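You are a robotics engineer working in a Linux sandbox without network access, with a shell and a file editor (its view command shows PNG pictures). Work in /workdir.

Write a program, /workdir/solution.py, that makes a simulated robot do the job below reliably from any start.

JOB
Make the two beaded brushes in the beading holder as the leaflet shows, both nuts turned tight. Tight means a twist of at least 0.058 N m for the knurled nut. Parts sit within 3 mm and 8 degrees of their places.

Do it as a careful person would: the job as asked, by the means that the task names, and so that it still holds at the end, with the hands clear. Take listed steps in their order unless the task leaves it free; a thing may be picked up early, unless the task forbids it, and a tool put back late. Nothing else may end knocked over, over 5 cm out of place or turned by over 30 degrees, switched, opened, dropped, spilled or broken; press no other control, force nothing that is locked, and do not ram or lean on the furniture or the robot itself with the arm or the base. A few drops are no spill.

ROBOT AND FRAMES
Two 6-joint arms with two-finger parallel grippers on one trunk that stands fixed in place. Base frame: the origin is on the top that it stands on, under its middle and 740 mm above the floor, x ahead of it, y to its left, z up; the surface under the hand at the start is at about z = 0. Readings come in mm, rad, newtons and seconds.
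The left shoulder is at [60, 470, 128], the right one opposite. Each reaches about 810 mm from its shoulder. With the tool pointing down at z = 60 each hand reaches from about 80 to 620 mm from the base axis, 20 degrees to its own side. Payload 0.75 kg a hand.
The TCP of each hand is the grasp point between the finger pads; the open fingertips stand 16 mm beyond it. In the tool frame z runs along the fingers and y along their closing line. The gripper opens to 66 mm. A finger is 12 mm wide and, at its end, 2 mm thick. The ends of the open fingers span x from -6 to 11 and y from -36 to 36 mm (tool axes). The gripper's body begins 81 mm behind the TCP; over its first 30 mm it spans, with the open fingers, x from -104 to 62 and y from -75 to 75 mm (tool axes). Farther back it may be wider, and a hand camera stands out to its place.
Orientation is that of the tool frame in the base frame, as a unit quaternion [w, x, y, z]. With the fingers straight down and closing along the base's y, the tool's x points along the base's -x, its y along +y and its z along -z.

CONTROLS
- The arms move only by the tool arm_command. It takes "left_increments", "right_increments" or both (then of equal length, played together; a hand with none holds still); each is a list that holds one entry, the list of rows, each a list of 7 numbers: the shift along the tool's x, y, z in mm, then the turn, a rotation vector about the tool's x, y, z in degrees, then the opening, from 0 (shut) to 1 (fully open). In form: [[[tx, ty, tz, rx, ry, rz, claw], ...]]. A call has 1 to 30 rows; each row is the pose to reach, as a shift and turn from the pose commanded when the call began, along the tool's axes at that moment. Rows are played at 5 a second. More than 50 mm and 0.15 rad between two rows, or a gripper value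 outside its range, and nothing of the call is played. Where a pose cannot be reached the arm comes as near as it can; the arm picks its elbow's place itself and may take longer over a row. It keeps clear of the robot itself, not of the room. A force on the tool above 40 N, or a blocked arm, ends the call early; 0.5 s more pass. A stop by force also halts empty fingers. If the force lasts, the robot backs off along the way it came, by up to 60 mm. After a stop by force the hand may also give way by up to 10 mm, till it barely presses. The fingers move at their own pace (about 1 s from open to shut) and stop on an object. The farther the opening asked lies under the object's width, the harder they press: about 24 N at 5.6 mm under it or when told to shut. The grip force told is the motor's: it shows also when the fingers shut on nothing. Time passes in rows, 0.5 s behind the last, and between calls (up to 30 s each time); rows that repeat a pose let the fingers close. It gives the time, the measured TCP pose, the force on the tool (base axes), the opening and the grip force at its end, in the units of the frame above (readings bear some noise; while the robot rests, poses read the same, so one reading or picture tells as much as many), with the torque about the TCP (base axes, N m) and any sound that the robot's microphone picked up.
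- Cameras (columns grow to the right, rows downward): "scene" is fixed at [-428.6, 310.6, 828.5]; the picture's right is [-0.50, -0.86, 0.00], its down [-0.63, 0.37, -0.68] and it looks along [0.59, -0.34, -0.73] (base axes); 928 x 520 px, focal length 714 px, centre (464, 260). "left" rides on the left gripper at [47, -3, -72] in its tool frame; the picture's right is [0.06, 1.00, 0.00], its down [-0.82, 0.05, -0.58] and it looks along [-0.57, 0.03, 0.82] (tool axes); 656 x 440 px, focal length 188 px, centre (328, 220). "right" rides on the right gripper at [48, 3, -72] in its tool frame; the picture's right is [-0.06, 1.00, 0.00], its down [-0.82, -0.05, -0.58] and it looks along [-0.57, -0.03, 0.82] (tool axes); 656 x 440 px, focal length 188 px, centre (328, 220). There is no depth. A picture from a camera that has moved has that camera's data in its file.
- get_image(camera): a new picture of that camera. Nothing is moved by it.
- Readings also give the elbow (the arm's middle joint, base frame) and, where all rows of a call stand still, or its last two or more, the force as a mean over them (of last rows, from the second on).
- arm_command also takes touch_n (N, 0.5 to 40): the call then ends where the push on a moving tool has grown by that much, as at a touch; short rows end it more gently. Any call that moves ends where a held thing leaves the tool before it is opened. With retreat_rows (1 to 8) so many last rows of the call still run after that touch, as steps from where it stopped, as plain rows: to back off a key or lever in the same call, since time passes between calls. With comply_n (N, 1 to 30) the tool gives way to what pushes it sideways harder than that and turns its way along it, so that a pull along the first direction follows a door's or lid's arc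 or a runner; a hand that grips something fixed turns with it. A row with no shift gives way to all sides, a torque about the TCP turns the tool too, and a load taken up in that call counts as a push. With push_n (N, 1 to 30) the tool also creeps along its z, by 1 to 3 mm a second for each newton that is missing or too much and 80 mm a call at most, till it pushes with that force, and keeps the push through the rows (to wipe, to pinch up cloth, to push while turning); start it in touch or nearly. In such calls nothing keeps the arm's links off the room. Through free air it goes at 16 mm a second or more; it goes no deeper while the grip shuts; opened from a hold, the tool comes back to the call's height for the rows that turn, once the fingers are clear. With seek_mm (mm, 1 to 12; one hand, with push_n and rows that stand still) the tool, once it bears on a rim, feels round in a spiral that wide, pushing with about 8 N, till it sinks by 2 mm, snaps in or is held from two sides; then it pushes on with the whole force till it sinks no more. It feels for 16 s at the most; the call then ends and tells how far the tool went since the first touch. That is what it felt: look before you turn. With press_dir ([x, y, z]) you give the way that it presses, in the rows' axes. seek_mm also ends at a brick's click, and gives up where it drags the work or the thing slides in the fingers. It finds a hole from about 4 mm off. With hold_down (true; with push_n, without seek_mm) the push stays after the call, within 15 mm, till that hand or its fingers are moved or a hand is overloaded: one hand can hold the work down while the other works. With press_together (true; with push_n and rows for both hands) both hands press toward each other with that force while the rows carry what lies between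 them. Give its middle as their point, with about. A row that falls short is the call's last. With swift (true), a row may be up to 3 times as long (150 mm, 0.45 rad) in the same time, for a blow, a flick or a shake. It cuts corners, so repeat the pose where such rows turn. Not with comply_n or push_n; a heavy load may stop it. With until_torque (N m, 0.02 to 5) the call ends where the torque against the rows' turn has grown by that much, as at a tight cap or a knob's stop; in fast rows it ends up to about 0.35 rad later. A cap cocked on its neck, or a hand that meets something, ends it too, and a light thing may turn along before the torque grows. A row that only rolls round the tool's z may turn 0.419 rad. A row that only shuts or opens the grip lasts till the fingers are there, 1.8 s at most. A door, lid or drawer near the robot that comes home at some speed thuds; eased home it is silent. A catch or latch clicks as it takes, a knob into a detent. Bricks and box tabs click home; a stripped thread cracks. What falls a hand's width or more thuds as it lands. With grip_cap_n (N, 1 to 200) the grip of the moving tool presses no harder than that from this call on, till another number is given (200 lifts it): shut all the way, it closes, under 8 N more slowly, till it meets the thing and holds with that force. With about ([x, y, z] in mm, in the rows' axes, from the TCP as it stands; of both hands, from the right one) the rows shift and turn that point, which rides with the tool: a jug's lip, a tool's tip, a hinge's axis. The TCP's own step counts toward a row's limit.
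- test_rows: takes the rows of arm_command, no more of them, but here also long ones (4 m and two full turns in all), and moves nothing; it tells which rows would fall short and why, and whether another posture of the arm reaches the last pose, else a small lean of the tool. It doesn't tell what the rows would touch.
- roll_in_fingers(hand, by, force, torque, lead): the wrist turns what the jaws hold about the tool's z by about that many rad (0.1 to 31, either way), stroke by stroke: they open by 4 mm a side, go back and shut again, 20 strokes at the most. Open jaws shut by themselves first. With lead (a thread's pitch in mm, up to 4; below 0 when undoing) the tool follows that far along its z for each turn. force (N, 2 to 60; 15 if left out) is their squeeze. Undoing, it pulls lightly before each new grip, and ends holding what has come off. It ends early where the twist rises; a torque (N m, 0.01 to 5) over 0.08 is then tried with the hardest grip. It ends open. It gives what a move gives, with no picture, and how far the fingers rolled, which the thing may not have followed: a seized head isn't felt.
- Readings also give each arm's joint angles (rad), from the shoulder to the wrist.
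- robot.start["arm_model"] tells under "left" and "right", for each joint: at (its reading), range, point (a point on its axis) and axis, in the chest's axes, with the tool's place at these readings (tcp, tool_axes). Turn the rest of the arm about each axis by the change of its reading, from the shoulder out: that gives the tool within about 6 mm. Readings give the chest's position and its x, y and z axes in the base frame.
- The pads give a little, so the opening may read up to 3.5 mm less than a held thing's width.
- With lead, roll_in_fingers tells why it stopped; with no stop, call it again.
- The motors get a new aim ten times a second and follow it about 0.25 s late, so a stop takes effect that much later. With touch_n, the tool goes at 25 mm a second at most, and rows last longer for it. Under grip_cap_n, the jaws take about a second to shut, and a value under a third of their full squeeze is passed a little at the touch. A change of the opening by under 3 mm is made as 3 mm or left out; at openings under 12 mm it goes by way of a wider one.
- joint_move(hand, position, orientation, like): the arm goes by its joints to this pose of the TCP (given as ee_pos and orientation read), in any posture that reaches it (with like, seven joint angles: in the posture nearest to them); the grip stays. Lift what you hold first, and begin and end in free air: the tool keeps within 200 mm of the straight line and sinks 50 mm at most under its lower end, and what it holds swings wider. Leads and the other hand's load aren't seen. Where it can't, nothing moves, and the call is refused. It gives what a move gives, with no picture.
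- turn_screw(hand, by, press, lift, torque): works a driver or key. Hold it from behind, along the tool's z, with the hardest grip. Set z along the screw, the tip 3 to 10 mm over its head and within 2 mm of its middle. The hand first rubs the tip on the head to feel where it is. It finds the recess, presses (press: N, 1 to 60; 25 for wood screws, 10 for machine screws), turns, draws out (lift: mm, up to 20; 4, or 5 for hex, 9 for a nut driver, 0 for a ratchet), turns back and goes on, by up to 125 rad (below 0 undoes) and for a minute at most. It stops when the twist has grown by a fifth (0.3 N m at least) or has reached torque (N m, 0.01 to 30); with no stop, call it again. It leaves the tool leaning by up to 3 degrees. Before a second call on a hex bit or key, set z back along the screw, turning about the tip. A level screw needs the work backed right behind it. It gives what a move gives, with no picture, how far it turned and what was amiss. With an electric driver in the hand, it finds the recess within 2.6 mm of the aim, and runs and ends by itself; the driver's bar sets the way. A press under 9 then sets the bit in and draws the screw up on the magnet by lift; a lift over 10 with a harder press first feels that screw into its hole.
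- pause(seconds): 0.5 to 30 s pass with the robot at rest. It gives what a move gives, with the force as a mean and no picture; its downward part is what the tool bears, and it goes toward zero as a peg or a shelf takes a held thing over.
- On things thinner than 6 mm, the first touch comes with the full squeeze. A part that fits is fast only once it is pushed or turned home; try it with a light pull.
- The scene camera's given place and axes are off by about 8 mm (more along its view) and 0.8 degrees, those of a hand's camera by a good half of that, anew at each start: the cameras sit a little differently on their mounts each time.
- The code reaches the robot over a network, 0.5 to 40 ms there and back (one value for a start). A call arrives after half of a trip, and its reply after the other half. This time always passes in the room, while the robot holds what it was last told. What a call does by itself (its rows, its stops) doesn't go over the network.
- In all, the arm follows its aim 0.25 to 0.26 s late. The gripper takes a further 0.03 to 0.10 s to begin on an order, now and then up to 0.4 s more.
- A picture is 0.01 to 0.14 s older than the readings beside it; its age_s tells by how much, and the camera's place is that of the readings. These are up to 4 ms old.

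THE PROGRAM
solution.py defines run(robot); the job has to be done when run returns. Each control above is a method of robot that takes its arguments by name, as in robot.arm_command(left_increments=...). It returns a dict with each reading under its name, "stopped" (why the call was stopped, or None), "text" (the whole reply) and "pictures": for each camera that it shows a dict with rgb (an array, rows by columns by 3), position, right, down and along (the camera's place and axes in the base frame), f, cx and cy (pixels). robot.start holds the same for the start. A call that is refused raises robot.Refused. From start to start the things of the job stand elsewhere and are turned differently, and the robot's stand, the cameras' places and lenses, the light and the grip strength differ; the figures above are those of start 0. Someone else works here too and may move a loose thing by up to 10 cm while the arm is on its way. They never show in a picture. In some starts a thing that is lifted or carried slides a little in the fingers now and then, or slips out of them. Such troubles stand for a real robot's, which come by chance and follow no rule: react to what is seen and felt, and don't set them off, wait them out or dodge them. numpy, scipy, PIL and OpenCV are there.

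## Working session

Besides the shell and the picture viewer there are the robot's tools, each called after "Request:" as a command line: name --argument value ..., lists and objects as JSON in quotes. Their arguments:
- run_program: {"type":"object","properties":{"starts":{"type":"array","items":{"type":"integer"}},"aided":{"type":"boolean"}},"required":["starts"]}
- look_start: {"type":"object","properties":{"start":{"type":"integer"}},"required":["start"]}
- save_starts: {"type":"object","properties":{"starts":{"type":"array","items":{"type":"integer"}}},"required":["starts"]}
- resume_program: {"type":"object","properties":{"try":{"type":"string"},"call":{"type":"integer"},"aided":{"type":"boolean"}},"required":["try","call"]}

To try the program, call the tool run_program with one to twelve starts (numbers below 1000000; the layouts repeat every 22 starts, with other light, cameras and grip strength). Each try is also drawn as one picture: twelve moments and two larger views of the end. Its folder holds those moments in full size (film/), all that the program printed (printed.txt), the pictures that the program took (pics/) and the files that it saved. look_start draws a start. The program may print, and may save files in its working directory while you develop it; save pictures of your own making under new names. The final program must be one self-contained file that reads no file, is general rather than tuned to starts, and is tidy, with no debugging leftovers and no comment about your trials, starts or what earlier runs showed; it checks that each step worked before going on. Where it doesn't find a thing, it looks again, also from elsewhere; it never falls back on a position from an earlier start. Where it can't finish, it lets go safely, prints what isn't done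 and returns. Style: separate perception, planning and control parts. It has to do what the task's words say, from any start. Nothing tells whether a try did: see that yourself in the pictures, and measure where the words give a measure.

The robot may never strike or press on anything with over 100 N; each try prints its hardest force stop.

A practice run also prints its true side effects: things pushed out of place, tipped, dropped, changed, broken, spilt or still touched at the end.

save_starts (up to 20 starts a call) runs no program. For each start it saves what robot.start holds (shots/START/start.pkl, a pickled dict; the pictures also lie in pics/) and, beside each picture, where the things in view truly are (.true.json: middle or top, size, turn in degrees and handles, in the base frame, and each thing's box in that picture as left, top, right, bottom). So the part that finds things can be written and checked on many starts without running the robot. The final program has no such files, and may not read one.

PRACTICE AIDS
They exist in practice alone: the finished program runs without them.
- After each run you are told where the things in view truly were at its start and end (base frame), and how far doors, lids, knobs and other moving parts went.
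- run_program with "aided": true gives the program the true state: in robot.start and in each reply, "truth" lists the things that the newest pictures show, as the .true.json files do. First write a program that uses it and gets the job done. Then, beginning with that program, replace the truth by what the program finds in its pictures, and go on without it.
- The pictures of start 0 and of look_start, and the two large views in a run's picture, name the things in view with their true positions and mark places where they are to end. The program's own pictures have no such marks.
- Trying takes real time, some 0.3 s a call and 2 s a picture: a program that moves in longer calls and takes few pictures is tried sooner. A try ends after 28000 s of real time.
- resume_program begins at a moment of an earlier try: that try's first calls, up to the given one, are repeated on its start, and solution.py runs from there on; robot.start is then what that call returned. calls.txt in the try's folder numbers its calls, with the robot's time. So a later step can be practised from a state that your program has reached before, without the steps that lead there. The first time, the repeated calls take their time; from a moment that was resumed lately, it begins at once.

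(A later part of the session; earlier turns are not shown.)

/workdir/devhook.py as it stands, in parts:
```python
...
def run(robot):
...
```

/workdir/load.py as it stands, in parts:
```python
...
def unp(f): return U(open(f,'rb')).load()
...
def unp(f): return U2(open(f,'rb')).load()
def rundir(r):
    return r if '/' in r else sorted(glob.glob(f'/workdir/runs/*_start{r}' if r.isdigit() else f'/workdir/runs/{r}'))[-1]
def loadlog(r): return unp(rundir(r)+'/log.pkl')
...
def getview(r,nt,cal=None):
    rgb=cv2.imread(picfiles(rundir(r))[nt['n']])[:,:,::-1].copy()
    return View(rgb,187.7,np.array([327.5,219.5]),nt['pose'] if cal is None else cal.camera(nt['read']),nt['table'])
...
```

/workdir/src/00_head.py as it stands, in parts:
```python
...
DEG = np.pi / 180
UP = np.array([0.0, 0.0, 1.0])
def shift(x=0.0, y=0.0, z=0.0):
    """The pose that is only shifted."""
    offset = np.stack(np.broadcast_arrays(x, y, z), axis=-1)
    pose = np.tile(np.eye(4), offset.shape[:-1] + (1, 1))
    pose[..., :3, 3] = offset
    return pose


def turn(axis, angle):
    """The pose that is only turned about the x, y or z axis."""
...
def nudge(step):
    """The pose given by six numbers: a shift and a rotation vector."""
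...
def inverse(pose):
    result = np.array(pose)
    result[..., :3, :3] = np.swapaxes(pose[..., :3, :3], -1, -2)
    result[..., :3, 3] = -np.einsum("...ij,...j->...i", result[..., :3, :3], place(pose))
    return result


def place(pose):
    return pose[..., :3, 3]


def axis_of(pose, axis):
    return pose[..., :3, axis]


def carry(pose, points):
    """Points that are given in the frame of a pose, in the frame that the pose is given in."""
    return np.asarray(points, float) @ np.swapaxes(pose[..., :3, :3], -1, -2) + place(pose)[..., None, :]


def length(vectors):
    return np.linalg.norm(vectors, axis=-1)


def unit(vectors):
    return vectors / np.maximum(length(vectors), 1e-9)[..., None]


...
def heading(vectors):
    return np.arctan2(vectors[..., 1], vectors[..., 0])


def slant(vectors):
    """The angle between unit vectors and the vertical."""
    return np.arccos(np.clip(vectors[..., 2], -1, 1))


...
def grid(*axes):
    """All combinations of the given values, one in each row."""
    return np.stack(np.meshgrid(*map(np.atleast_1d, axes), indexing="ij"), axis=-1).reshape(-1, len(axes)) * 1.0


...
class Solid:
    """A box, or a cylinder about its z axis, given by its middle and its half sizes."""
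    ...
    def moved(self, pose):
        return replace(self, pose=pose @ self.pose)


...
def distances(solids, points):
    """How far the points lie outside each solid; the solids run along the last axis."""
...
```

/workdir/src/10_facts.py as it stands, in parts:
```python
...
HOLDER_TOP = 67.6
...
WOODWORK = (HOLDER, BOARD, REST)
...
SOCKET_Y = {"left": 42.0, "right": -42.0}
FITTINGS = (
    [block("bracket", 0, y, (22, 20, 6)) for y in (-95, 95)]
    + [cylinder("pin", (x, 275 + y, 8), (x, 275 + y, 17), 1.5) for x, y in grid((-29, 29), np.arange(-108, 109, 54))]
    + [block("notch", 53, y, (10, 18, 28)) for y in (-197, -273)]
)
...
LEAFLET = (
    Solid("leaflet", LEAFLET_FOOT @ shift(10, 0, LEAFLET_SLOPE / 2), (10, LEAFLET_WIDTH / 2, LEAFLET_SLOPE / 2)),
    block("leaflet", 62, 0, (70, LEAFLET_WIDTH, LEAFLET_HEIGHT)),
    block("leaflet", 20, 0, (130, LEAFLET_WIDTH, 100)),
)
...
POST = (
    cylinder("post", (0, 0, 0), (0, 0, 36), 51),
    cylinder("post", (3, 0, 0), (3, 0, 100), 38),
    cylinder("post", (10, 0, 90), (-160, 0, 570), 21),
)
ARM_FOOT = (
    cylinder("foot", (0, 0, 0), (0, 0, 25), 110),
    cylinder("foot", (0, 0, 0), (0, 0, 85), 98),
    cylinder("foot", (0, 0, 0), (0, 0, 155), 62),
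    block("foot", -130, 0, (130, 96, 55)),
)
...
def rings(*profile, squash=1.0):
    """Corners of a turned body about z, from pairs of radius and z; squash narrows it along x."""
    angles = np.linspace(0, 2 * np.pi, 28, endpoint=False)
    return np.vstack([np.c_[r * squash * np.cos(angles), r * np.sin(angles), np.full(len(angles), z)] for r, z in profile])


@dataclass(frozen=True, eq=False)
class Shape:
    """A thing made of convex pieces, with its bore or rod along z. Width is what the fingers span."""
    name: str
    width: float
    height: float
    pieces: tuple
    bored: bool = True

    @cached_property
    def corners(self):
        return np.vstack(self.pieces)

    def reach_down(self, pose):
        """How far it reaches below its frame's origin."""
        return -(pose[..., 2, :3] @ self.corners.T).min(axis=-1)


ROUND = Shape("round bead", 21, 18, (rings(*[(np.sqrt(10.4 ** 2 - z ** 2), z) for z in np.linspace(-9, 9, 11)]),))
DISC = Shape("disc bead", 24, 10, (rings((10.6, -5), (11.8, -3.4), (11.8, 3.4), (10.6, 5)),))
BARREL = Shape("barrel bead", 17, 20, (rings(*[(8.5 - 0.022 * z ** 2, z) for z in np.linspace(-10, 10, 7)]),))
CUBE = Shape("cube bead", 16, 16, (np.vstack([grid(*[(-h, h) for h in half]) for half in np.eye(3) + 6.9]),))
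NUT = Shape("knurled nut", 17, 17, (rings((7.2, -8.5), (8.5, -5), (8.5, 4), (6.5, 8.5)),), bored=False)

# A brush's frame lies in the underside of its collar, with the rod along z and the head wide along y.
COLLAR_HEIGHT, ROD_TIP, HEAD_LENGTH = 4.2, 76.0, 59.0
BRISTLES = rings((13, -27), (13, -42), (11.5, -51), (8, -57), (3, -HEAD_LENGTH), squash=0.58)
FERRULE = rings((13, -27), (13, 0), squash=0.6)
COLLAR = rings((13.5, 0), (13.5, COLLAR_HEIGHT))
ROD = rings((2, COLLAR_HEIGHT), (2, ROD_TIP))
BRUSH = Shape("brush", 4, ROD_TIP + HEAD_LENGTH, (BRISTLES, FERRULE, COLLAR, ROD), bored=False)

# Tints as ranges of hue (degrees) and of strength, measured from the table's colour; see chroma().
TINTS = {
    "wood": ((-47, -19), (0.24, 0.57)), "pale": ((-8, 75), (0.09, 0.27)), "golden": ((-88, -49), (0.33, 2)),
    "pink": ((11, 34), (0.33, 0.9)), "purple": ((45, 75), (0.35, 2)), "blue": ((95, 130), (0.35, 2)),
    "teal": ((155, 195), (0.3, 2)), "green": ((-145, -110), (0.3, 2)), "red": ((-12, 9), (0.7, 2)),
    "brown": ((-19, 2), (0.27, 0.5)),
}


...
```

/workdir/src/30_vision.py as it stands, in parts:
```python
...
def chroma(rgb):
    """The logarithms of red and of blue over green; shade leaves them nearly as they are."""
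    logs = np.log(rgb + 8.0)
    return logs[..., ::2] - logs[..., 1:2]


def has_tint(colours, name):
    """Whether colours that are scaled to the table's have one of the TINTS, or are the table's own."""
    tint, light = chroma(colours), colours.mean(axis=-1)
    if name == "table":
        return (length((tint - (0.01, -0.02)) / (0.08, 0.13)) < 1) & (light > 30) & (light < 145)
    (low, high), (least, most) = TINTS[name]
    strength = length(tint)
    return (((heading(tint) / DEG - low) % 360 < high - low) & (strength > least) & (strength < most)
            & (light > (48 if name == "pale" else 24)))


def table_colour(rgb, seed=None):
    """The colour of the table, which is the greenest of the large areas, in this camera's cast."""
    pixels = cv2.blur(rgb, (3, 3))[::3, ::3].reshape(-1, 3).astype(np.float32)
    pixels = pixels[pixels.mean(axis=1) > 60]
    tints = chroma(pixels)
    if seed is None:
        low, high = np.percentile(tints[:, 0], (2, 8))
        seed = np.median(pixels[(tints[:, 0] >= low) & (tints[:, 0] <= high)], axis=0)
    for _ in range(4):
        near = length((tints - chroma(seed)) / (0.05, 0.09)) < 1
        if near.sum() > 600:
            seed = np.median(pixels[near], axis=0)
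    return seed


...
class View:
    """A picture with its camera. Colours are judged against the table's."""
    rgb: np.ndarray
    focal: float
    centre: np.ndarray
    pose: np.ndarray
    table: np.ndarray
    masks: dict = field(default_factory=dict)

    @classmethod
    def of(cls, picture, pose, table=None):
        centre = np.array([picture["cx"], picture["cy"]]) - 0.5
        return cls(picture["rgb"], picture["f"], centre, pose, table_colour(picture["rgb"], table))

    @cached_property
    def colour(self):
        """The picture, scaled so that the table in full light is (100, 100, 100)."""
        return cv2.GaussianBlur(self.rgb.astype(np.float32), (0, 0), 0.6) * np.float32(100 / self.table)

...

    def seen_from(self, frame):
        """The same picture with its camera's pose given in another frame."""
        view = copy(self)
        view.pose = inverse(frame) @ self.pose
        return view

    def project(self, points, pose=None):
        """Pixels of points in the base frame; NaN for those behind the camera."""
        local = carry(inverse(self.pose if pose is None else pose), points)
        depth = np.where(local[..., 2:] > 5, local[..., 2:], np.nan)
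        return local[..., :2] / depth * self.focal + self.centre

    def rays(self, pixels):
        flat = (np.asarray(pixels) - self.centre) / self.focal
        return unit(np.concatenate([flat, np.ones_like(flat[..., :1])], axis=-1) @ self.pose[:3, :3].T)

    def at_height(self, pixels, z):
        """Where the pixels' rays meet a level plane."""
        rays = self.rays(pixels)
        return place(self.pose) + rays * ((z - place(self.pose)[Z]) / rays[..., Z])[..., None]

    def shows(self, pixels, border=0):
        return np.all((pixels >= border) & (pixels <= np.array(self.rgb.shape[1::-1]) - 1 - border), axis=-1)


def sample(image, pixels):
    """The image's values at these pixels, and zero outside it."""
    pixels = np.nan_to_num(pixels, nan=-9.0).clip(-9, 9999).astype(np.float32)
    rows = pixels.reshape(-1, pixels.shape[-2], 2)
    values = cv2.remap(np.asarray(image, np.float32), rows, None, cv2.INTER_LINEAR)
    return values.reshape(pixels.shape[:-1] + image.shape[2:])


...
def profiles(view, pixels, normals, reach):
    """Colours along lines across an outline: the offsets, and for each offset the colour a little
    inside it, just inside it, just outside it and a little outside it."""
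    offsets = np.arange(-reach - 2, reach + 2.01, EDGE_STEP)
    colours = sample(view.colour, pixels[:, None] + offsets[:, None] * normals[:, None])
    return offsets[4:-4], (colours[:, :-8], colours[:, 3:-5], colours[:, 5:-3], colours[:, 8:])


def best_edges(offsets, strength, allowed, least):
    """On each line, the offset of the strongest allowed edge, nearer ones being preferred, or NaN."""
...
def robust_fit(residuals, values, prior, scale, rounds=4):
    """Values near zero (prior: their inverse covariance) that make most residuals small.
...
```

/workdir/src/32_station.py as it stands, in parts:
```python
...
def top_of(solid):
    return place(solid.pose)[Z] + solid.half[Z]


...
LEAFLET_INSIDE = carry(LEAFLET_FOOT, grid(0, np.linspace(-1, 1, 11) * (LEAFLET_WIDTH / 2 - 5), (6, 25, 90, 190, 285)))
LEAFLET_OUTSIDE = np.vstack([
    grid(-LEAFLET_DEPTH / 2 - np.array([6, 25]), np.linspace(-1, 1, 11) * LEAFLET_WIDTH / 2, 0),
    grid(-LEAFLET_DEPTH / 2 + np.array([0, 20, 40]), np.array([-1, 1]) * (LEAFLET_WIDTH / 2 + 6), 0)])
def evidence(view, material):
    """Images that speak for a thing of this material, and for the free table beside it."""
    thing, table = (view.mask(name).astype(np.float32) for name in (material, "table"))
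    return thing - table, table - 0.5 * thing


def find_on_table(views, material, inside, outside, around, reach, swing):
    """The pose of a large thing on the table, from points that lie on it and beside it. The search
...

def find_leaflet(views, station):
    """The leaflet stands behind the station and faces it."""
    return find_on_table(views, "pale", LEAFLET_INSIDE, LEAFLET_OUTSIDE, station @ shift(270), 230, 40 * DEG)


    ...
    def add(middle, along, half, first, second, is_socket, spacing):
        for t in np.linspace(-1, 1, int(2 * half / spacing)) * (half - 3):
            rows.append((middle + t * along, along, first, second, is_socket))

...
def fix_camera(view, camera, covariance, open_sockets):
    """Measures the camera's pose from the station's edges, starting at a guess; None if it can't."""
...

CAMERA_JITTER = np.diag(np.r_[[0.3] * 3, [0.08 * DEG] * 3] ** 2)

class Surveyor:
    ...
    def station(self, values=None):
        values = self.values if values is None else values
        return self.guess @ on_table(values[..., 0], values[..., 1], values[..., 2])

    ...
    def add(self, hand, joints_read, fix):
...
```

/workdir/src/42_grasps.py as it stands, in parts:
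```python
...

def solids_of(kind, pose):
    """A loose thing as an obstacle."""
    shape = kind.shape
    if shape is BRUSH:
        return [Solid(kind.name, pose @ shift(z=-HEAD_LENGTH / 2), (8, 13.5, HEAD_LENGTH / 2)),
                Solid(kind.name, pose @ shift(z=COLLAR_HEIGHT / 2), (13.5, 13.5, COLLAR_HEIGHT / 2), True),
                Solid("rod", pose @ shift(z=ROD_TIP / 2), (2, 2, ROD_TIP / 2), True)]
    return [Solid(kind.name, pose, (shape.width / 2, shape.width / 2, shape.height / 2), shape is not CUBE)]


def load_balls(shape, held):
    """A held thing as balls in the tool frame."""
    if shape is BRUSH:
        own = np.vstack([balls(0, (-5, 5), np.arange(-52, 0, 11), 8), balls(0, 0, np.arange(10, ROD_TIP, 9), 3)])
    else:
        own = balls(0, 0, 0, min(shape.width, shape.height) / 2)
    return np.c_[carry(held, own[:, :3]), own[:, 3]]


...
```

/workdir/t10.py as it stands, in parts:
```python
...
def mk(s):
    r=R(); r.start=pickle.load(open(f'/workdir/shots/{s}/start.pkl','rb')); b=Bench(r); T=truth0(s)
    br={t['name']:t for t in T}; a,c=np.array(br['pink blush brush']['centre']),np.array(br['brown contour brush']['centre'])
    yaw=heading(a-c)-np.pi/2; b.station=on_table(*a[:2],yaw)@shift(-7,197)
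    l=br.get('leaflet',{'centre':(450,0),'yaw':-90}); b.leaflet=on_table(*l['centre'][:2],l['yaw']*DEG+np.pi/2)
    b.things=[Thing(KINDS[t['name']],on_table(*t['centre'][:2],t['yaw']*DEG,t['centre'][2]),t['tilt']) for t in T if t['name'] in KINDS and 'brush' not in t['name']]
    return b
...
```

```bash
cd /workdir && cp -r src old/src_ctx3 && python - <<'E'
s=open('src/10_facts.py').read()
a=s.index('@dataclass(frozen=True, eq=False)\nclass Shape'); 
s=s[:a]+'''@dataclass(frozen=True, eq=False)
class Shape:
    """A thing made of convex pieces, with its bore or rod along z. Width is what the fingers span;
    mouths are the ends of z at which a bore opens."""
    width: float
    height: float
    pieces: tuple
    mouths: tuple = (-1, 1)

    @cached_property
    def corners(self):
        return np.vstack(self.pieces)

    def reach_down(self, pose):
        """How far it reaches below its frame's origin."""
        return -(pose[..., 2, :3] @ self.corners.T).min(axis=-1)

    def resting(self, turns, x, y, floor):
        """Poses, turned like these, in which it touches a level floor."""
        return shift(x, y, floor + self.reach_down(turns)) @ turns


ROUND = Shape(21, 18, (rings(*[(np.sqrt(10.4 ** 2 - z ** 2), z) for z in np.linspace(-9, 9, 11)]),))
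DISC = Shape(24, 10, (rings((10.6, -5), (11.8, -3.4), (11.8, 3.4), (10.6, 5)),))
BARREL = Shape(17, 20, (rings(*[(8.5 - 0.022 * z ** 2, z) for z in np.linspace(-10, 10, 7)]),))
CUBE = Shape(16, 16, (np.vstack([grid(*[(-h, h) for h in half]) for half in np.eye(3) + 6.9]),))
NUT = Shape(17, 17, (rings((7.2, -8.5), (8.5, -5), (8.5, 4), (6.5, 8.5)),), mouths=(-1,))
BORE_RADIUS, BORE_MOUTH_DEPTH = 2.7, 1.0

# A brush's frame has the rod along z and the head wide along y; in a socket it is level with the holder's top.
COLLAR_TOP, ROD_TIP, HEAD_LENGTH = 4.4, 76.0, 59.0
BRISTLES = rings((12.8, -26.5), (13.3, -42), (11.5, -52), (7.5, -57), (3, -HEAD_LENGTH), squash=0.58)
FERRULE = rings((13.2, -26.5), (13.2, 1.4), squash=0.6)
COLLAR = rings((13.5, 1.4), (13.5, COLLAR_TOP))
ROD = rings((2, COLLAR_TOP), (2, ROD_TIP))
BRUSH = Shape(4, ROD_TIP + HEAD_LENGTH, (BRISTLES, FERRULE, COLLAR, ROD), mouths=())
BRISTLES_MIDDLE = -41.0
CRADLES = shift(-1.5, np.array([-197, -273]), 26) @ turn(Y, np.pi / 2)
SOCKET_PLAY = 11 * DEG

THREAD_PITCH = 0.7
TIGHT_TWIST = 0.058

# Tints as ranges of hue (degrees) and of strength, measured from the table's colour; see chroma().
TINTS = {
    "wood": ((-47, -19), (0.24, 0.57)), "pale": ((-8, 75), (0.09, 0.3)), "golden": ((-88, -49), (0.33, 2)),
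    "pink": ((11, 34), (0.33, 0.9)), "purple": ((45, 75), (0.38, 2)), "blue": ((95, 130), (0.35, 2)),
    "teal": ((155, 195), (0.3, 2)), "green": ((-145, -110), (0.3, 2)), "red": ((-12, 9), (0.7, 2)),
    "brown": ((-19, 2), (0.27, 0.5)),
}


@dataclass(frozen=True, eq=False)
class Kind:
    """A sort of loose thing, with a tint for each piece of its shape."""
    name: str
    shape: Shape
    tints: tuple

    @property
    def tint(self):
        return self.tints[0]


KINDS = {name: Kind(name, shape, tuple(tints.split())) for name, shape, tints in (
    ("pink round bead", ROUND, "pink"), ("blue round bead", ROUND, "blue"), ("red round bead", ROUND, "red"),
    ("gold disc bead", DISC, "golden"), ("silver disc bead", DISC, "pale"),
    ("white cube bead", CUBE, "pale"), ("teal cube bead", CUBE, "teal"), ("green cube bead", CUBE, "green"),
    ("purple barrel bead", BARREL, "purple"), ("yellow barrel bead", BARREL, "golden"),
    ("knurled nut", NUT, "golden"),
    ("pink blush brush", BRUSH, "pink pale pale pale"), ("brown contour brush", BRUSH, "brown golden golden pale"))}

# The leaflet's steps: what goes into or onto each socket, from the bottom up. Cubes end square with the holder.
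RECIPE = {side: [KINDS[name] for name in names] for side, names in {
    "left": ("pink blush brush", "pink round bead", "gold disc bead", "white cube bead", "purple barrel bead", "knurled nut"),
    "right": ("brown contour brush", "teal cube bead", "yellow barrel bead", "silver disc bead", "blue round bead", "knurled nut"),
}.items()}
STEPS = [(side, level) for level in range(len(RECIPE["left"])) for side in RECIPE]


def stack_height(side, level):
    """How high the parts below a level reach over the holder's top."""
    return COLLAR_TOP + sum(kind.shape.height for kind in RECIPE[side][1:level])


def seat(side, level):
    """Where a part belongs, in the station's frame."""
    height = stack_height(side, level) + RECIPE[side][level].shape.height / 2 if level else 0.0
    return shift(0, SOCKET_Y[side], HOLDER_TOP + height)
'''
open('src/10_facts.py','w').write(s)

s=open('src/30_vision.py').read()
a=s.index('def has_tint'); b=s.index('def table_colour')
s=s[:a]+'''class Colours:
    """Colours that are scaled so that the table in full light is (100, 100, 100)."""

    def __init__(self, values):
        self.values, self.tint, self.light = values, chroma(values), values.mean(axis=-1)
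        self.hue, self.strength = heading(self.tint) / DEG, length(self.tint)

    def are(self, name):
        """Whether they have one of the TINTS, or the table's own."""
        if name == "table":
            return (length((self.tint - (0.01, -0.02)) / (0.08, 0.13)) < 1) & (self.light > 30) & (self.light < 145)
        (low, high), (least, most) = TINTS[name]
        return (((self.hue - low) % 360 < high - low) & (self.strength > least) & (self.strength < most)
                & (self.light > (48 if name == "pale" else 24)))

    @cached_property
    def backdrop(self):
        return self.are("table") | self.are("wood")

    @cached_property
    def black(self):
        """The robot's own colour."""
        return (self.light < 24) | ((self.light < 38) & ~self.backdrop & (self.strength < 0.27))


'''+s[b:]
s=s.replace('''    masks: dict = field(default_factory=dict)
''','')
s=s.replace('''        """The picture, scaled so that the table in full light is (100, 100, 100)."""
''','')
a=s.index('    @cached_property\n    def smooth'); b=s.index('    def seen_from')
s=s[:a]+'''    @cached_property
    def colours(self):
        return Colours(cv2.GaussianBlur(self.colour, (0, 0), 0.7))

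    @property
    def eye(self):
        return place(self.pose)

'''+s[b:]
s=s.replace("return place(self.pose) + rays * ((z - place(self.pose)[Z]) / rays[..., Z])[..., None]","return self.eye + rays * ((z - self.eye[Z]) / rays[..., Z])[..., None]")
open('src/30_vision.py','w').write(s)

s=open('src/32_station.py').read()
s=s.replace("view.mask(name).astype","view.colours.are(name).astype")
s=s.replace('''def find_leaflet(views, station):
    """The leaflet stands behind the station and faces it."""
    return find_on_table(views, "pale", LEAFLET_INSIDE, LEAFLET_OUTSIDE, station @ shift(270), 230, 40 * DEG)
''','''def find_leaflet(scene, station):
    """The leaflet's pose in the station's frame; it stands behind the station and faces it."""
    scene = scene.seen_from(station)
    fix = fix_camera(scene, scene.pose, SCENE_CAMERA_SPREAD, True)
    views = [replace(scene, pose=fix.pose) if fix else scene]
    return find_on_table(views, "pale", LEAFLET_INSIDE, LEAFLET_OUTSIDE, shift(270), 230, 40 * DEG)


def floor_under(station, spot):
    """The height of the table or the woodwork at a place."""
    local = carry(inverse(station), [spot])[0]
    return max([0.0] + [top_of(solid) for solid in WOODWORK if np.all(np.abs(local - place(solid.pose))[:2] < solid.half[:2])])
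''')
s=s.replace("CAMERA_JITTER = np.diag","SCENE_CAMERA_SPREAD = np.diag(np.r_[[6.0] * 3, [0.5 * DEG] * 3] ** 2)\nCAMERA_JITTER = np.diag")
open('src/32_station.py','w').write(s)
E
cat > src/34_parts.py <<'E'
# ======================================================================================================
# PERCEPTION: fitting shapes to pictures
# ======================================================================================================

class Silhouette:
    """The convex outline of one piece of a shape in a picture."""

    def __init__(self, corners, pixels, tint, depth):
        hull = cv2.convexHull(pixels.astype(np.float32), returnPoints=False)[:, 0]
        loop = np.r_[hull, hull[0]]
        sides = np.diff(pixels[loop], axis=0)
        self.loop, self.tint, self.depth = corners[loop], tint, depth
        self.normals = unit(sides)[:, ::-1] * (1, -1)
        self.limits = np.sum(self.normals * pixels[hull], axis=1)
        self.run = np.r_[0, np.cumsum(length(sides))]

    def marks(self):
        """Points spread evenly along it, in the shape's frame, with the outward normals in the picture."""
        count = int(np.clip(self.run[-1] / 2, 24, 70))
        along = (np.arange(count) + 0.5) / count * self.run[-1]
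        points = np.stack([np.interp(along, self.run, column) for column in self.loop.T], axis=-1)
        return points, self.normals[np.searchsorted(self.run, along) - 1]

    def covers(self, pixels):
        return (pixels @ self.normals.T - self.limits).max(axis=1) < 1


def outline(view, kind, pose):
    """For each piece of a thing: its tint, the points of its outline that no nearer piece hides and no
    like piece surrounds, their pixels, and their normals."""
    eye, silhouettes = place(inverse(pose) @ view.pose), []
    for corners, tint in zip(kind.shape.pieces, kind.tints):
        pixels = view.project(carry(pose, corners))
        if not np.isnan(pixels).any():
            depth = np.abs(corners[:, Z].mean() - eye[Z]) - np.ptp(corners[:, Z]) / 2
            silhouettes.append(Silhouette(corners, pixels, tint, depth))
    for own in silhouettes:
        points, normals = own.marks()
        pixels = view.project(carry(pose, points))
        free = view.shows(pixels, 3)
        for other in silhouettes:
            if other is not own and (other.depth < own.depth or other.tint == own.tint):
                free &= ~other.covers(pixels + normals)
        if free.any():
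            yield own.tint, points[free], pixels[free], normals[free]


def contrast(first, second):
    """How much two colours differ; tint counts more than shade."""
    change = first - second
    along = np.sum(change * unit(first + second), axis=-1)
    return np.sqrt((0.3 * along) ** 2 + np.maximum(np.sum(change ** 2, axis=-1) - along ** 2, 0))


def outline_edges(view, tint, pixels, normals, reach):
    """Offsets from an outline to the edges at which a thing stands out from the table or the wood, or
    else at which its tint ends; and which of the outline's points are not lost to the black robot."""
    offsets, (inner, before, after, outer) = profiles(view, pixels, normals, reach)
    inner, outer, strength = Colours(inner), Colours(outer), contrast(before, after)
    stands_out = (length(inner.tint - outer.tint) > 0.07) | (inner.light > 1.25 * outer.light)
    on_backdrop = best_edges(offsets, strength, stands_out & outer.backdrop & (inner.light > 20), 2.0)
    on_clutter = best_edges(offsets, strength, inner.are(tint) & ~outer.are(tint) & ~outer.black, 3.0)
    open_to_view = ~outer.black[:, len(offsets) // 2]
    return np.where(open_to_view, np.where(np.isnan(on_backdrop), on_clutter, on_backdrop), np.nan), open_to_view


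def find_bore(view, pixel, radius, reach):
    """The darkest spot of a bore's size near a pixel, and how dark it is against its surround (0 to 1)."""
    steps = np.arange(-np.ceil(reach + 2.5 * radius), np.ceil(reach + 2.5 * radius) + 0.1, 0.5)
    offsets = grid(steps, steps).reshape(len(steps), len(steps), 2)
    light = sample(view.colour, pixel + offsets).max(axis=-1)
    size = 2 * int(2.4 * radius) + 1
    closed = cv2.morphologyEx(light, cv2.MORPH_CLOSE, cv2.getStructuringElement(cv2.MORPH_ELLIPSE, (size + 6, size + 6)))
    depth = 1 - (light + 5) / (closed + 5)
    smooth = cv2.GaussianBlur(depth, (0, 0), radius) * (length(offsets) <= reach)
    peak = np.unravel_index(np.argmax(smooth), smooth.shape)
    middle = offsets[peak]
    for _ in range(3):
        weights = np.clip(depth / (smooth[peak] + 1e-6) - 0.35, 0, 0.4) * (length(offsets - middle) < 1.5 * radius) + 1e-9
        middle = np.tensordot(weights, offsets, 2) / weights.sum()
    return pixel + middle, float(smooth[peak])


@dataclass
class End:
    """The end of a part that faces a camera, and the darkest spot that the picture shows near it."""
    view: View
    point: np.ndarray
    has_bore: bool
    pixel: np.ndarray
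    darkness: float

    @classmethod
    def seen(cls, view, shape, pose, reach):
        facing = axis_of(pose, Z) @ unit(view.eye - place(pose))
        point = np.sign(facing) * (shape.height / 2 - BORE_MOUTH_DEPTH) * UP
        pixel = view.project(carry(pose, [point]))[0]
        if shape is BRUSH or abs(facing) < 0.45 or not view.shows(pixel):
            return None
        radius = BORE_RADIUS * view.focal / length(place(pose) - view.eye)
        return cls(view, point, np.sign(facing) in shape.mouths, *find_bore(view, pixel, radius, reach))

    def miss(self, pose):
        return self.view.project(carry(pose, [self.point]))[..., 0, :] - self.pixel

    def support(self, pose):
        dark = np.clip((self.darkness - 0.25) / 0.2, -1, 1)
        return (dark if length(self.miss(pose)) < 2 else -1.0) if self.has_bore else -dark


def displaced(pose, steps):
    """A pose shifted, and turned about its own middle, along the axes of the frame it is given in."""
    return shift(*place(pose)) @ nudge(steps) @ shift(*-place(pose)) @ pose


@dataclass
class Match:
    """How a kind of thing fits the pictures: its pose, the share of its outline that lies on edges, and
    the support for its bore being where the pose has it, from -1 to 1."""
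    kind: Kind
    pose: np.ndarray
    outline: float = 0.0
    bore: float = 0.0

    @property
    def score(self):
        return self.outline + 0.3 * self.bore


def fit_shape(views, kind, pose, spread, floor=None, reaches=(6, 3, 2)):
    """Moves a thing until it fits the pictures. Spread tells how far the pose may be off; a thing that
    rests on a floor keeps in touch with that height."""
    values, prior, shape = np.zeros(6), np.diag(np.array(spread, float) ** -2), kind.shape
    for reach in reaches:
        current, edges, open_count = displaced(pose, values), [], 0
        for view in views:
            for tint, points, pixels, normals in outline(view, kind, current):
                found, open_to_view = outline_edges(view, tint, pixels, normals, reach)
                good, open_count = np.isfinite(found), open_count + open_to_view.sum()
                edges.append((view, points[good], (pixels + found[:, None] * normals)[good], normals[good]))
        edge_count = sum(len(edge[1]) for edge in edges)
        if edge_count < 4:
            return Match(kind, pose)
        ends = [end for end in (End.seen(view, shape, current, reach + 1) for view in views) if end]

        def residuals(steps):
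            poses = displaced(pose, steps)
            rows = [np.sum((view.project(carry(poses, points)) - pixels) * normals, axis=-1)
                    for view, points, pixels, normals in edges]
            rows += [np.tile(end.miss(poses), 5) for end in ends if end.has_bore and end.darkness > 0.3]
            if floor is not None:
                rows.append(np.tile((place(poses)[:, Z] - shape.reach_down(poses) - floor)[:, None], 30))
            return np.concatenate(rows, axis=-1)

        values, errors, _ = robust_fit(residuals, values, prior, 0.3 * reach, rounds=3)
    pose = displaced(pose, values)
    on_edges = np.exp(-0.5 * (errors[:edge_count] / 0.7) ** 2).sum()
    return Match(kind, pose, on_edges / (open_count + 4), sum(end.support(pose) for end in ends) / max(len(ends), 1))


def inner_points(corners):
    """Points well inside a piece."""
    middle = corners.mean(axis=0)
    return middle + (corners[::max(len(corners) // 24, 1)] - middle) * 0.7


def tint_share(views, kind, poses, piece=0):
    """How much of a piece of a thing shows its tint where these poses have it."""
    points = carry(poses, inner_points(kind.shape.pieces[piece]))
    colours = [Colours(sample(view.colour, view.project(points))) for view in views]
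    shown = sum(each.are(kind.tints[piece]).sum(axis=-1) for each in colours)
    return shown / (sum((~each.black).sum(axis=-1) for each in colours) + 3)


# ======================================================================================================
# PERCEPTION: telling loose things apart
# ======================================================================================================

def is_upright(kind, pose):
    """Whether a part stands ready to go onto a rod."""
    return max(-mouth * pose[Z, Z] for mouth in kind.shape.mouths or (0,)) > np.cos(6 * DEG)


def standing_turns(shape):
    if shape is NUT:
        return turn(Y, np.array([0, np.pi]))
    return turn(Z, np.arange(0, 90, 22.5) * DEG if shape is CUBE else np.zeros(1))


def lying_turns(shape):
    return turn(Z, np.arange(0, 360 if shape is NUT else 180, 22.5) * DEG) @ turn(Y, np.pi / 2)


def leaning_turns(shape):
    return turn(Z, np.arange(0, 360, 45) * DEG) @ turn(Y, 30 * DEG)


def refit(views, kind, pose, floor):
    """Fits a thing anew that is known to lie about so. Only what leans on something may change its slant."""
    shape, slanting = kind.shape, 3 * DEG < np.arcsin(min(abs(pose[Z, Z]), 1)) < 87 * DEG
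    if shape is BRUSH:
        level = length(axis_of(pose, Z)[:2]) * 0.04 + 0.01
        return fit_shape(views, kind, pose, (5, 5, 2, level, level, 0.1), None, (8, 5, 3, 2))
    spin = 0.3 if shape is CUBE or abs(pose[Z, Z]) < 0.99 else 0.001
    if slanting:
        return fit_shape(views, kind, pose, (5, 5, 3, 0.3, 0.3, spin))
    return fit_shape(views, kind, pose, (5, 5, 1, 0.003, 0.003, spin), floor)


def golden_support(views, match):
    """How far the colour inside a golden part speaks for its kind: the yellow bead is plain and vivid."""
    if match.kind.tint != "golden":
        return 0.0
    inside = carry(match.pose, inner_points(match.kind.shape.corners))
    tints = chroma(np.vstack([sample(view.colour, view.project(inside)) for view in views]))
    yellowness = (-np.median(tints.sum(axis=1)) - 0.45) / 0.1
    return 0.1 * np.clip(yellowness, -1, 1) * (1 if match.kind.shape is BARREL else -1)


def identify_part(views, tint, spot, floor):
    """The match that explains best what lies at a place: standing, lying or, with several views, leaning."""
    kinds = [kind for kind in KINDS.values() if kind.tint == tint and kind.shape is not BRUSH]
    stances = [(standing_turns, 0, 0.06), (lying_turns, 0, 0.0)] + [(leaning_turns, 2, -0.12)] * (len(views) > 1)
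    ranked = []
    for turns_of, raised, favour in stances:
        for kind in kinds:
            for pose in kind.shape.resting(turns_of(kind.shape), spot[X], spot[Y], floor + raised):
                match = refit(views, kind, pose, floor)
                upside_down = match.pose[Z, Z] < -0.9
                ranked.append((match.score + golden_support(views, match) + favour - 0.2 * upside_down, match))
        best = max(ranked, key=lambda entry: entry[0])[1]
        if best.outline > 0.5 and best.bore > 0.5 and (best.kind.shape is not NUT or turns_of is lying_turns):
            break
    return best


def identify_brush(views, kind, spot, floor, cradles):
    """The best match of a brush whose bristles are at a place, in a cradle or lying on the floor."""
    turns = turn(Z, np.arange(0, 360, 8) * DEG) @ turn(Y, np.pi / 2)
    middle = views[0].at_height(views[0].project([spot])[0], floor + 12)
    poses = np.concatenate([cradles, shift(*middle) @ turns @ shift(z=-BRISTLES_MIDDLE)])
    shares = np.minimum(tint_share(views, kind, poses, 0), 1.5 * tint_share(views, kind, poses, 1))
    shares[:len(cradles)] *= 1.3 * (length(carry(cradles, [BRISTLES_MIDDLE * UP])[:, 0] - spot) < 45)
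    matches = [refit(views, kind, poses[i], floor) for i in np.argsort(-shares)[:3] if shares[i] > 0.3]
    return max(matches, key=lambda match: match.outline, default=Match(kind, poses[0]))


def find_held(view, kind, guess):
    """Fits a held thing, which may slide and pivot between the fingers; all is given in the tool frame."""
    spread = (3, 1, 3, 0.02, 0.1, 0.02) if kind.shape is BRUSH else (3, 0.4, 3, 0.01, 0.1, 0.01)
    return fit_shape([view], kind, guess, spread, None, (8, 5, 3, 2))
E
cat > src/36_stock.py <<'E'
# ======================================================================================================
# PERCEPTION: the stock of loose things
# ======================================================================================================

@dataclass(eq=False)
class Thing:
    """A loose thing: what it seems to be, where, how well it fitted and from how far that was seen."""
    kind: Kind
    pose: np.ndarray
    quality: float
    distance: float
    inspected: bool = False

    @property
    def middle(self):
        return carry(self.pose, [-15 * UP * (self.kind.shape is BRUSH)])[0]

    @property
    def solids(self):
        return solids_of(self.kind, self.pose)


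def solids_of(kind, pose):
    """A loose thing as an obstacle."""
    shape = kind.shape
    if shape is BRUSH:
        return [Solid(kind.name, pose @ shift(z=-HEAD_LENGTH / 2), (8, 13.5, HEAD_LENGTH / 2)),
                Solid(kind.name, pose @ shift(z=COLLAR_TOP / 2), (13.5, 13.5, COLLAR_TOP / 2), True),
                Solid("rod", pose @ shift(z=ROD_TIP / 2), (2, 2, ROD_TIP / 2), True)]
    return [Solid(kind.name, pose, (shape.width / 2, shape.width / 2, shape.height / 2), shape is not CUBE)]


def in_sight(eyes, spots, solids, margin=0.0):
    """Whether the lines from eyes to spots pass all solids by a margin."""
    eyes, spots = np.broadcast_arrays(eyes, spots)
    points = spots[..., None, :] + (eyes - spots)[..., None, :] * np.linspace(0, 1, 18)[:, None] ** 1.5
    return distances(solids, points).min(axis=(-1, -2)) > margin


@dataclass
class Sighting:
    """A patch of a tint that has the size of a part and lies on the table or the wood."""
    view: View
    tint: str
    spot: np.ndarray
    floor: float

    @property
    def distance(self):
        return length(self.spot - self.view.eye)


def sightings(view, station, solids):
    """The sightings in a picture, less those that lie on or behind any of the solids."""
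    for tint in sorted({kind.tint for kind in KINDS.values()}):
        mask = cv2.morphologyEx(view.colours.are(tint).astype(np.uint8), cv2.MORPH_OPEN, np.ones((3, 3), np.uint8))
        count, labels, boxes, middles = cv2.connectedComponentsWithStats(mask)
        for label in range(1, count):
            ray = view.rays(middles[label])
            if ray[Z] > -0.4 or not view.shows(middles[label], 6):
                continue
            floor = next((z for z in map(top_of, WOODWORK) if floor_under(station, view.at_height(middles[label], z + 9)) == z), 0.0)
            spot, square_on = view.at_height(middles[label], floor + 9), ray @ axis_of(view.pose, Z)
            scale = length(spot - view.eye) / view.focal * square_on
            left, top, width, height, area = boxes[label]
            if not 40 < area * scale ** 2 * square_on < 1700 or max(width, height) * scale * square_on > 70:
                continue
            pad = int(9 / scale) + 3
            window = np.s_[max(top - pad, 0):top + height + pad, max(left - pad, 0):left + width + pad]
            away = ndimage.distance_transform_edt(labels[window] != label)
            surround = view.colours.backdrop[window][(away > pad / 2) & (away <= pad)]
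            if surround.sum() > 0.4 * len(surround) and in_sight(view.eye, spot, solids, 2.0):
                yield Sighting(view, tint, spot, floor)


class Stock:
    """The loose things as they were last seen."""
    RANGE = 420.0

    def __init__(self):
        self.things = []

    def of_kind(self, kind):
        """Inspected things come first, then those that fitted best."""
        found = [thing for thing in self.things if thing.kind is kind]
        return sorted(found, key=lambda thing: (not thing.inspected, -thing.quality))

    def mistakable_for(self, kind):
        return [thing for thing in self.things if thing.kind.tint == kind.tint and not thing.inspected]

    def forget(self, thing):
        self.things = [each for each in self.things if each is not thing]

    def enter(self, thing):
        """Adds a thing in the place of any that it overlaps."""
        self.things = [each for each in self.things if distances(thing.solids, each.middle).min() > 3] + [thing]

    def explaining(self, sighting):
        """The thing that a sighting belongs to, if any."""
        line = sighting.spot + unit(sighting.view.eye - sighting.spot) * np.arange(-6, 30, 6)[:, None]
        return next((thing for thing in self.things if distances(thing.solids, line).min() < 4
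                     and (sighting.tint in thing.kind.tints or thing.inspected or thing.kind.shape is BRUSH)), None)

    def update(self, views, station, solids):
        """Enters what the pictures show newly, or from much nearer than before."""
        seen = [each for view in views for each in sightings(view, station, solids) if each.distance < self.RANGE]
        brushes = {kind.tint: kind for kind in KINDS.values() if kind.shape is BRUSH}
        seen.sort(key=lambda each: (each.tint not in brushes, each.distance))
        refuted = []
        for sighting in seen:
            known = self.explaining(sighting)
            if known and (known.inspected or known.distance < 1.5 * sighting.distance):
                continue
            if sum(each.tint == sighting.tint and length(each.spot - sighting.spot) < 12 for each in refuted) > 1:
                continue
            alike = [each.view for each in seen if each.tint == sighting.tint and length(each.spot - sighting.spot) < 12]
            alike = list({id(view): view for view in [sighting.view] + alike}.values())[:2]
            match = identify(alike, sighting.tint, sighting.spot, station)
            if match:
                self.enter(Thing(match.kind, match.pose, match.score, sighting.distance))
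            else:
                refuted.append(sighting)


def identify(views, tint, spot, station):
    """The match of whatever of this tint lies at a place; None if nothing fits."""
    floor = floor_under(station, spot)
    for kind in KINDS.values():
        if kind.tint == tint and kind.shape is BRUSH:
            match = identify_brush(views, kind, spot, floor, station @ CRADLES)
            if match.outline > 0.3:
                return match
    if tint == "brown":
        return None
    match = identify_part(views, tint, spot, floor)
    return match if match.outline > 0.3 and match.score > 0.25 and tint_share(views, match.kind, match.pose) > 0.15 else None
E
cat > t12.py <<'E'
from t10 import *
def bench_of(r):
    b,_=unp(rundir(r)+'/ck_cal.pkl'); return b
for r in sys.argv[1:]:
    calls,notes=loadlog(r); b=bench_of(r); s=int(r.split('start')[1]); th=[t for t in {(t['name'],tuple(t['centre'])):t for c in calls[:46] for t in c[2].get('truth') or []}.values() if t['name'] in KINDS]
    V=[getview(r,n) for n in [n for n in notes if n['kind']=='view' and n['n']<=46][3:]]
    feet=[solid.moved(shift(60,y)) for y in (470,-470) for solid in ARM_FOOT]
    b0=mk(s); sol=[x.moved(b.station) for x in (*WOODWORK,*FITTINGS) if x.name!='pin']+[x.moved(b0.leaflet if s!=14 else b.station@shift(315,-24)) for x in LEAFLET]+list(POST)+feet
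    t0=time.time(); st=Stock(); st.update(V,b.station,sol); print(r,len(V),'time',round(time.time()-t0,1))
    used=set()
    for t in st.things:
        c=carry(t.pose,[UP*8.5*(t.kind.shape is BRUSH)])[0]; k=min(th,key=lambda k:length(c-k['centre'])); d=length(c-k['centre'])
        if d<10: used.add(id(k))
        print('  ',t.kind.name.ljust(20),c.round(),'tilt',round(slant(axis_of(t.pose,Z))/DEG),'q',round(t.quality,2),'d',round(t.distance),('' if k['name']==t.kind.name else 'WRONG '+k['name'])+f" err {d:.1f} tilt {k['tilt']}" if d<10 else 'FALSE')
    print('   missed',[(k['name'],k['centre']) for k in th if id(k) not in used])
E
sed -i 's/t\[.tilt.\]) for t in T/t["tilt"],t["tilt"]) for t in T/' t10.py
python - <<'E'
s=open('/workdir/src/42_grasps.py').read()
a=s.index('def solids_of'); b=s.index('def load_balls'); open('/workdir/src/42_grasps.py','w').write(s[:a]+s[b:])
E
python t12.py 012_start4 010_start3 010_start7 010_start14 010_start21
```

```text
012_start4 17 time 5.0
   brown contour brush  [ 174. -324.   23.] tilt 92 q 0.58 d 139  err 3.6 tilt 90
   pink blush brush     [ 176. -245.   15.] tilt 96 q 0.66 d 169 FALSE
   pink round bead      [280.   5.   9.] tilt 0 q 1.19 d 240  err 6.3 tilt 0
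   red round bead       [135. 222.  17.] tilt 0 q 0.98 d 135  err 2.8 tilt 0
   green cube bead      [194. 167.  16.] tilt 0 q 0.89 d 164  err 3.8 tilt 0
   silver disc bead     [149.  35.  79.] tilt 90 q 0.32 d 170 FALSE
   blue round bead      [282. 224.   9.] tilt 0 q 0.92 d 200  err 4.4 tilt 0
   white cube bead      [50. 94.  8.] tilt 0 q 1.0 d 210  err 2.3 tilt 0
   white cube bead      [  90. -165.    6.] tilt 29 q 0.66 d 210 WRONG silver disc bead err 1.7 tilt 0
   silver disc bead     [162.  46.   5.] tilt 48 q 0.43 d 213 FALSE
   silver disc bead     [ 167. -154.    7.] tilt 45 q 0.4 d 219 FALSE
   knurled nut          [ 298. -233.    8.] tilt 0 q 1.07 d 239  err 2.7 tilt 0
   knurled nut          [  40. -129.    9.] tilt 0 q 0.8 d 245  err 2.7 tilt 0
   gold disc bead       [88. 48.  5.] tilt 0 q 1.16 d 263  err 3.6 tilt 0
   yellow barrel bead   [358. 317.  10.] tilt 0 q 1.04 d 264  err 5.9 tilt 0
   silver disc bead     [91. 45. 15.] tilt 20 q 0.75 d 283 FALSE
   silver disc bead     [ 390. -165.   12.] tilt 90 q 0.56 d 408 FALSE
   missed [('pink blush brush', [172.0, -247.0, 26.0]), ('purple barrel bead', [183.0, 460.0, 10.0]), ('teal cube bead', [77.0, 339.0, 8.0])]
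010_start3 17 time 4.7
   pink blush brush     [ 174. -246.   11.] tilt 93 q 0.56 d 169 FALSE
   brown contour brush  [ 170. -324.   27.] tilt 84 q 0.54 d 223  err 2.4 tilt 90
   pink round bead      [236. -21.   9.] tilt 0 q 1.14 d 252 FALSE
   red round bead       [134. 219.  17.] tilt 0 q 0.5 d 146  err 6.4 tilt 0
   green cube bead      [191. 164.  16.] tilt 0 q 1.0 d 173  err 8.1 tilt 0
   teal cube bead       [245. 112.   8.] tilt 0 q 0.99 d 219 FALSE
   silver disc bead     [160.  45.   5.] tilt 81 q 0.61 d 228 FALSE
   white cube bead      [ 172. -155.    8.] tilt 90 q 0.36 d 228 FALSE
   gold disc bead       [267.  50.   5.] tilt 0 q 0.92 d 229 FALSE
   knurled nut          [273. -84.   8.] tilt 0 q 1.09 d 250  err 3.1 tilt 0
   knurled nut          [  34. -132.   12.] tilt 2 q 1.08 d 252 FALSE
   blue round bead      [347. 333.   9.] tilt 0 q 1.06 d 264 FALSE
   yellow barrel bead   [ 54. -74.  10.] tilt 0 q 0.84 d 273  err 3.0 tilt 0
   silver disc bead     [ 313. -202.   12.] tilt 90 q 0.34 d 276 FALSE
   white cube bead      [325.  79.   8.] tilt 0 q 0.69 d 286 FALSE
   knurled nut          [261. -91.   8.] tilt 0 q 0.8 d 298 FALSE
   purple barrel bead   [ 80. 330.   8.] tilt 90 q 0.89 d 317  err 4.3 tilt 90
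   knurled nut          [  17. -126.    8.] tilt 0 q 0.86 d 318 FALSE
   white cube bead      [  5. 278.   8.] tilt 0 q 0.75 d 320  err 1.8 tilt 0
   white cube bead      [ 38. 328.   8.] tilt 0 q 0.82 d 327 WRONG silver disc bead err 4.4 tilt 0
   silver disc bead     [124. 198.  20.] tilt 90 q 0.36 d 401 FALSE
   silver disc bead     [125. 168.  20.] tilt 90 q 0.31 d 418 FALSE
   missed [('pink blush brush', [172.0, -247.0, 26.0]), ('pink round bead', [243.0, -12.0, 9.0]), ('gold disc bead', [272.0, 61.0, 5.0]), ('teal cube bead', [250.0, 121.0, 8.0]), ('blue round bead', [345.0, 345.0, 9.0]), ('knurled nut', [27.0, -124.0, 9.0])]
010_start7 17 time 4.8
   pink blush brush     [ 174. -244.   18.] tilt 96 q 0.49 d 161  err 9.2 tilt 90
   pink round bead      [236.  38.   9.] tilt 0 q 0.98 d 214  err 6.5 tilt 0
   brown contour brush  [ 168. -321.   26.] tilt 89 q 0.64 d 219  err 4.8 tilt 90
   red round bead       [130. 223.  17.] tilt 0 q 1.11 d 131  err 6.1 tilt 0
   green cube bead      [188. 170.  16.] tilt 0 q 0.96 d 158  err 5.9 tilt 0
   silver disc bead     [97. 94.  9.] tilt 34 q 0.76 d 191  err 6.2 tilt 33
   white cube bead      [159.  53.  10.] tilt 52 q 0.4 d 205 FALSE
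   blue round bead      [240.  96.   9.] tilt 0 q 1.02 d 208  err 5.7 tilt 0
   knurled nut          [  73. -148.    9.] tilt 0 q 0.76 d 218  err 1.7 tilt 0
   knurled nut          [  61. -219.    9.] tilt 0 q 0.77 d 236  err 4.9 tilt 0
   white cube bead      [321. 204.   8.] tilt 7 q 0.93 d 242  err 5.8 tilt 0
   gold disc bead       [247. 204.   5.] tilt 0 q 1.2 d 244  err 5.2 tilt 0
   teal cube bead       [325. 153.   8.] tilt 0 q 0.97 d 245  err 5.9 tilt 0
   yellow barrel bead   [253. -40.  10.] tilt 0 q 1.18 d 255  err 6.8 tilt 0
   silver disc bead     [ 226. -344.   17.] tilt 90 q 0.43 d 288 FALSE
   knurled nut          [  81. -236.    9.] tilt 0 q 1.11 d 294 FALSE
   silver disc bead     [ 182. -168.   12.] tilt 90 q 0.67 d 316 FALSE
   purple barrel bead   [297. 357.  10.] tilt 0 q 0.98 d 327  err 5.4 tilt 0
   knurled nut          [280. -56.   8.] tilt 0 q 0.86 d 403 FALSE
   missed []
010_start14 17 time 5.3
   pink blush brush     [134. 145.  23.] tilt 91 q 0.53 d 178  err 6.8 tilt 90
   brown contour brush  [133. 223.  25.] tilt 90 q 0.65 d 184  err 4.8 tilt 90
   pink round bead      [ 332. -397.    9.] tilt 0 q 0.94 d 338  err 6.4 tilt 0
   blue round bead      [  51. -238.   17.] tilt 3 q 0.99 d 191 FALSE
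   green cube bead      [ 111. -272.   18.] tilt 8 q 0.88 d 216  err 5.1 tilt 0
   white cube bead      [   7. -194.    8.] tilt 0 q 0.65 d 223  err 4.1 tilt 0
   yellow barrel bead   [90.  2. 10.] tilt 0 q 0.97 d 228  err 2.7 tilt 0
   knurled nut          [ 16. 157.   8.] tilt 0 q 1.06 d 228  err 4.8 tilt 0
   red round bead       [ 170. -328.   18.] tilt 90 q 0.5 d 229  err 6.4 tilt 0
   white cube bead      [137.  48.   8.] tilt 90 q 0.37 d 235 FALSE
   silver disc bead     [ 140. -149.   12.] tilt 90 q 0.42 d 236 FALSE
   gold disc bead       [ 44. -74.   6.] tilt 6 q 0.75 d 248  err 3.0 tilt 0
   teal cube bead       [ 268. -168.    8.] tilt 0 q 0.88 d 259  err 4.6 tilt 0
   purple barrel bead   [ 338. -255.   14.] tilt 5 q 0.89 d 288  err 5.4 tilt 0
   silver disc bead     [289.  17.   5.] tilt 0 q 0.56 d 293  err 3.9 tilt 0
   knurled nut          [134. 356.   8.] tilt 0 q 1.01 d 307  err 5.4 tilt 0
   white cube bead      [-67. 166.   8.] tilt 90 q 0.66 d 331 FALSE
   white cube bead      [-80.  51.   8.] tilt 90 q 0.35 d 346 FALSE
   missed [('blue round bead', [43.0, -234.0, 9.0])]
010_start21 17 time 3.8
   pink blush brush     [ 121. -247.   25.] tilt 90 q 0.56 d 176  err 1.5 tilt 90
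   brown contour brush  [ 132. -328.   25.] tilt 88 q 0.65 d 226 FALSE
   pink round bead      [187. -54.   9.] tilt 0 q 0.5 d 261  err 7.8 tilt 0
   red round bead       [ 92. 223.  17.] tilt 0 q 1.12 d 137  err 6.1 tilt 0
   green cube bead      [151. 170.  16.] tilt 0 q 0.79 d 163  err 6.8 tilt 0
   white cube bead      [203. 137.   8.] tilt 90 q 0.54 d 199  err 7.2 tilt 90
   teal cube bead       [150.  71.   8.] tilt 90 q 0.59 d 208  err 7.4 tilt 90
   yellow barrel bead   [ 176. -169.   10.] tilt 0 q 0.87 d 214  err 0.8 tilt 0
   white cube bead      [125.  47.   8.] tilt 90 q 0.39 d 217 FALSE
   blue round bead      [202.  35.   9.] tilt 0 q 0.95 d 218  err 7.3 tilt 0
   purple barrel bead   [78. 50. 14.] tilt 2 q 1.16 d 222  err 9.9 tilt 180
   silver disc bead     [ 115. -150.    3.] tilt 48 q 0.46 d 225 FALSE
   knurled nut          [ 202. -124.    8.] tilt 0 q 1.04 d 230  err 0.7 tilt 0
   gold disc bead       [245. -94.   5.] tilt 0 q 1.18 d 252  err 0.5 tilt 0
   knurled nut          [ 224. -387.    8.] tilt 0 q 1.06 d 311 FALSE
   silver disc bead     [ -2. -59.  12.] tilt 90 q 0.47 d 313 FALSE
   knurled nut          [ 195. -397.    8.] tilt 0 q 0.88 d 349  err 1.6 tilt 0
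   silver disc bead     [-76. 330.   5.] tilt 0 q 0.68 d 389  err 5.3 tilt 0
   missed [('brown contour brush', [122.0, -323.0, 26.0])]
```

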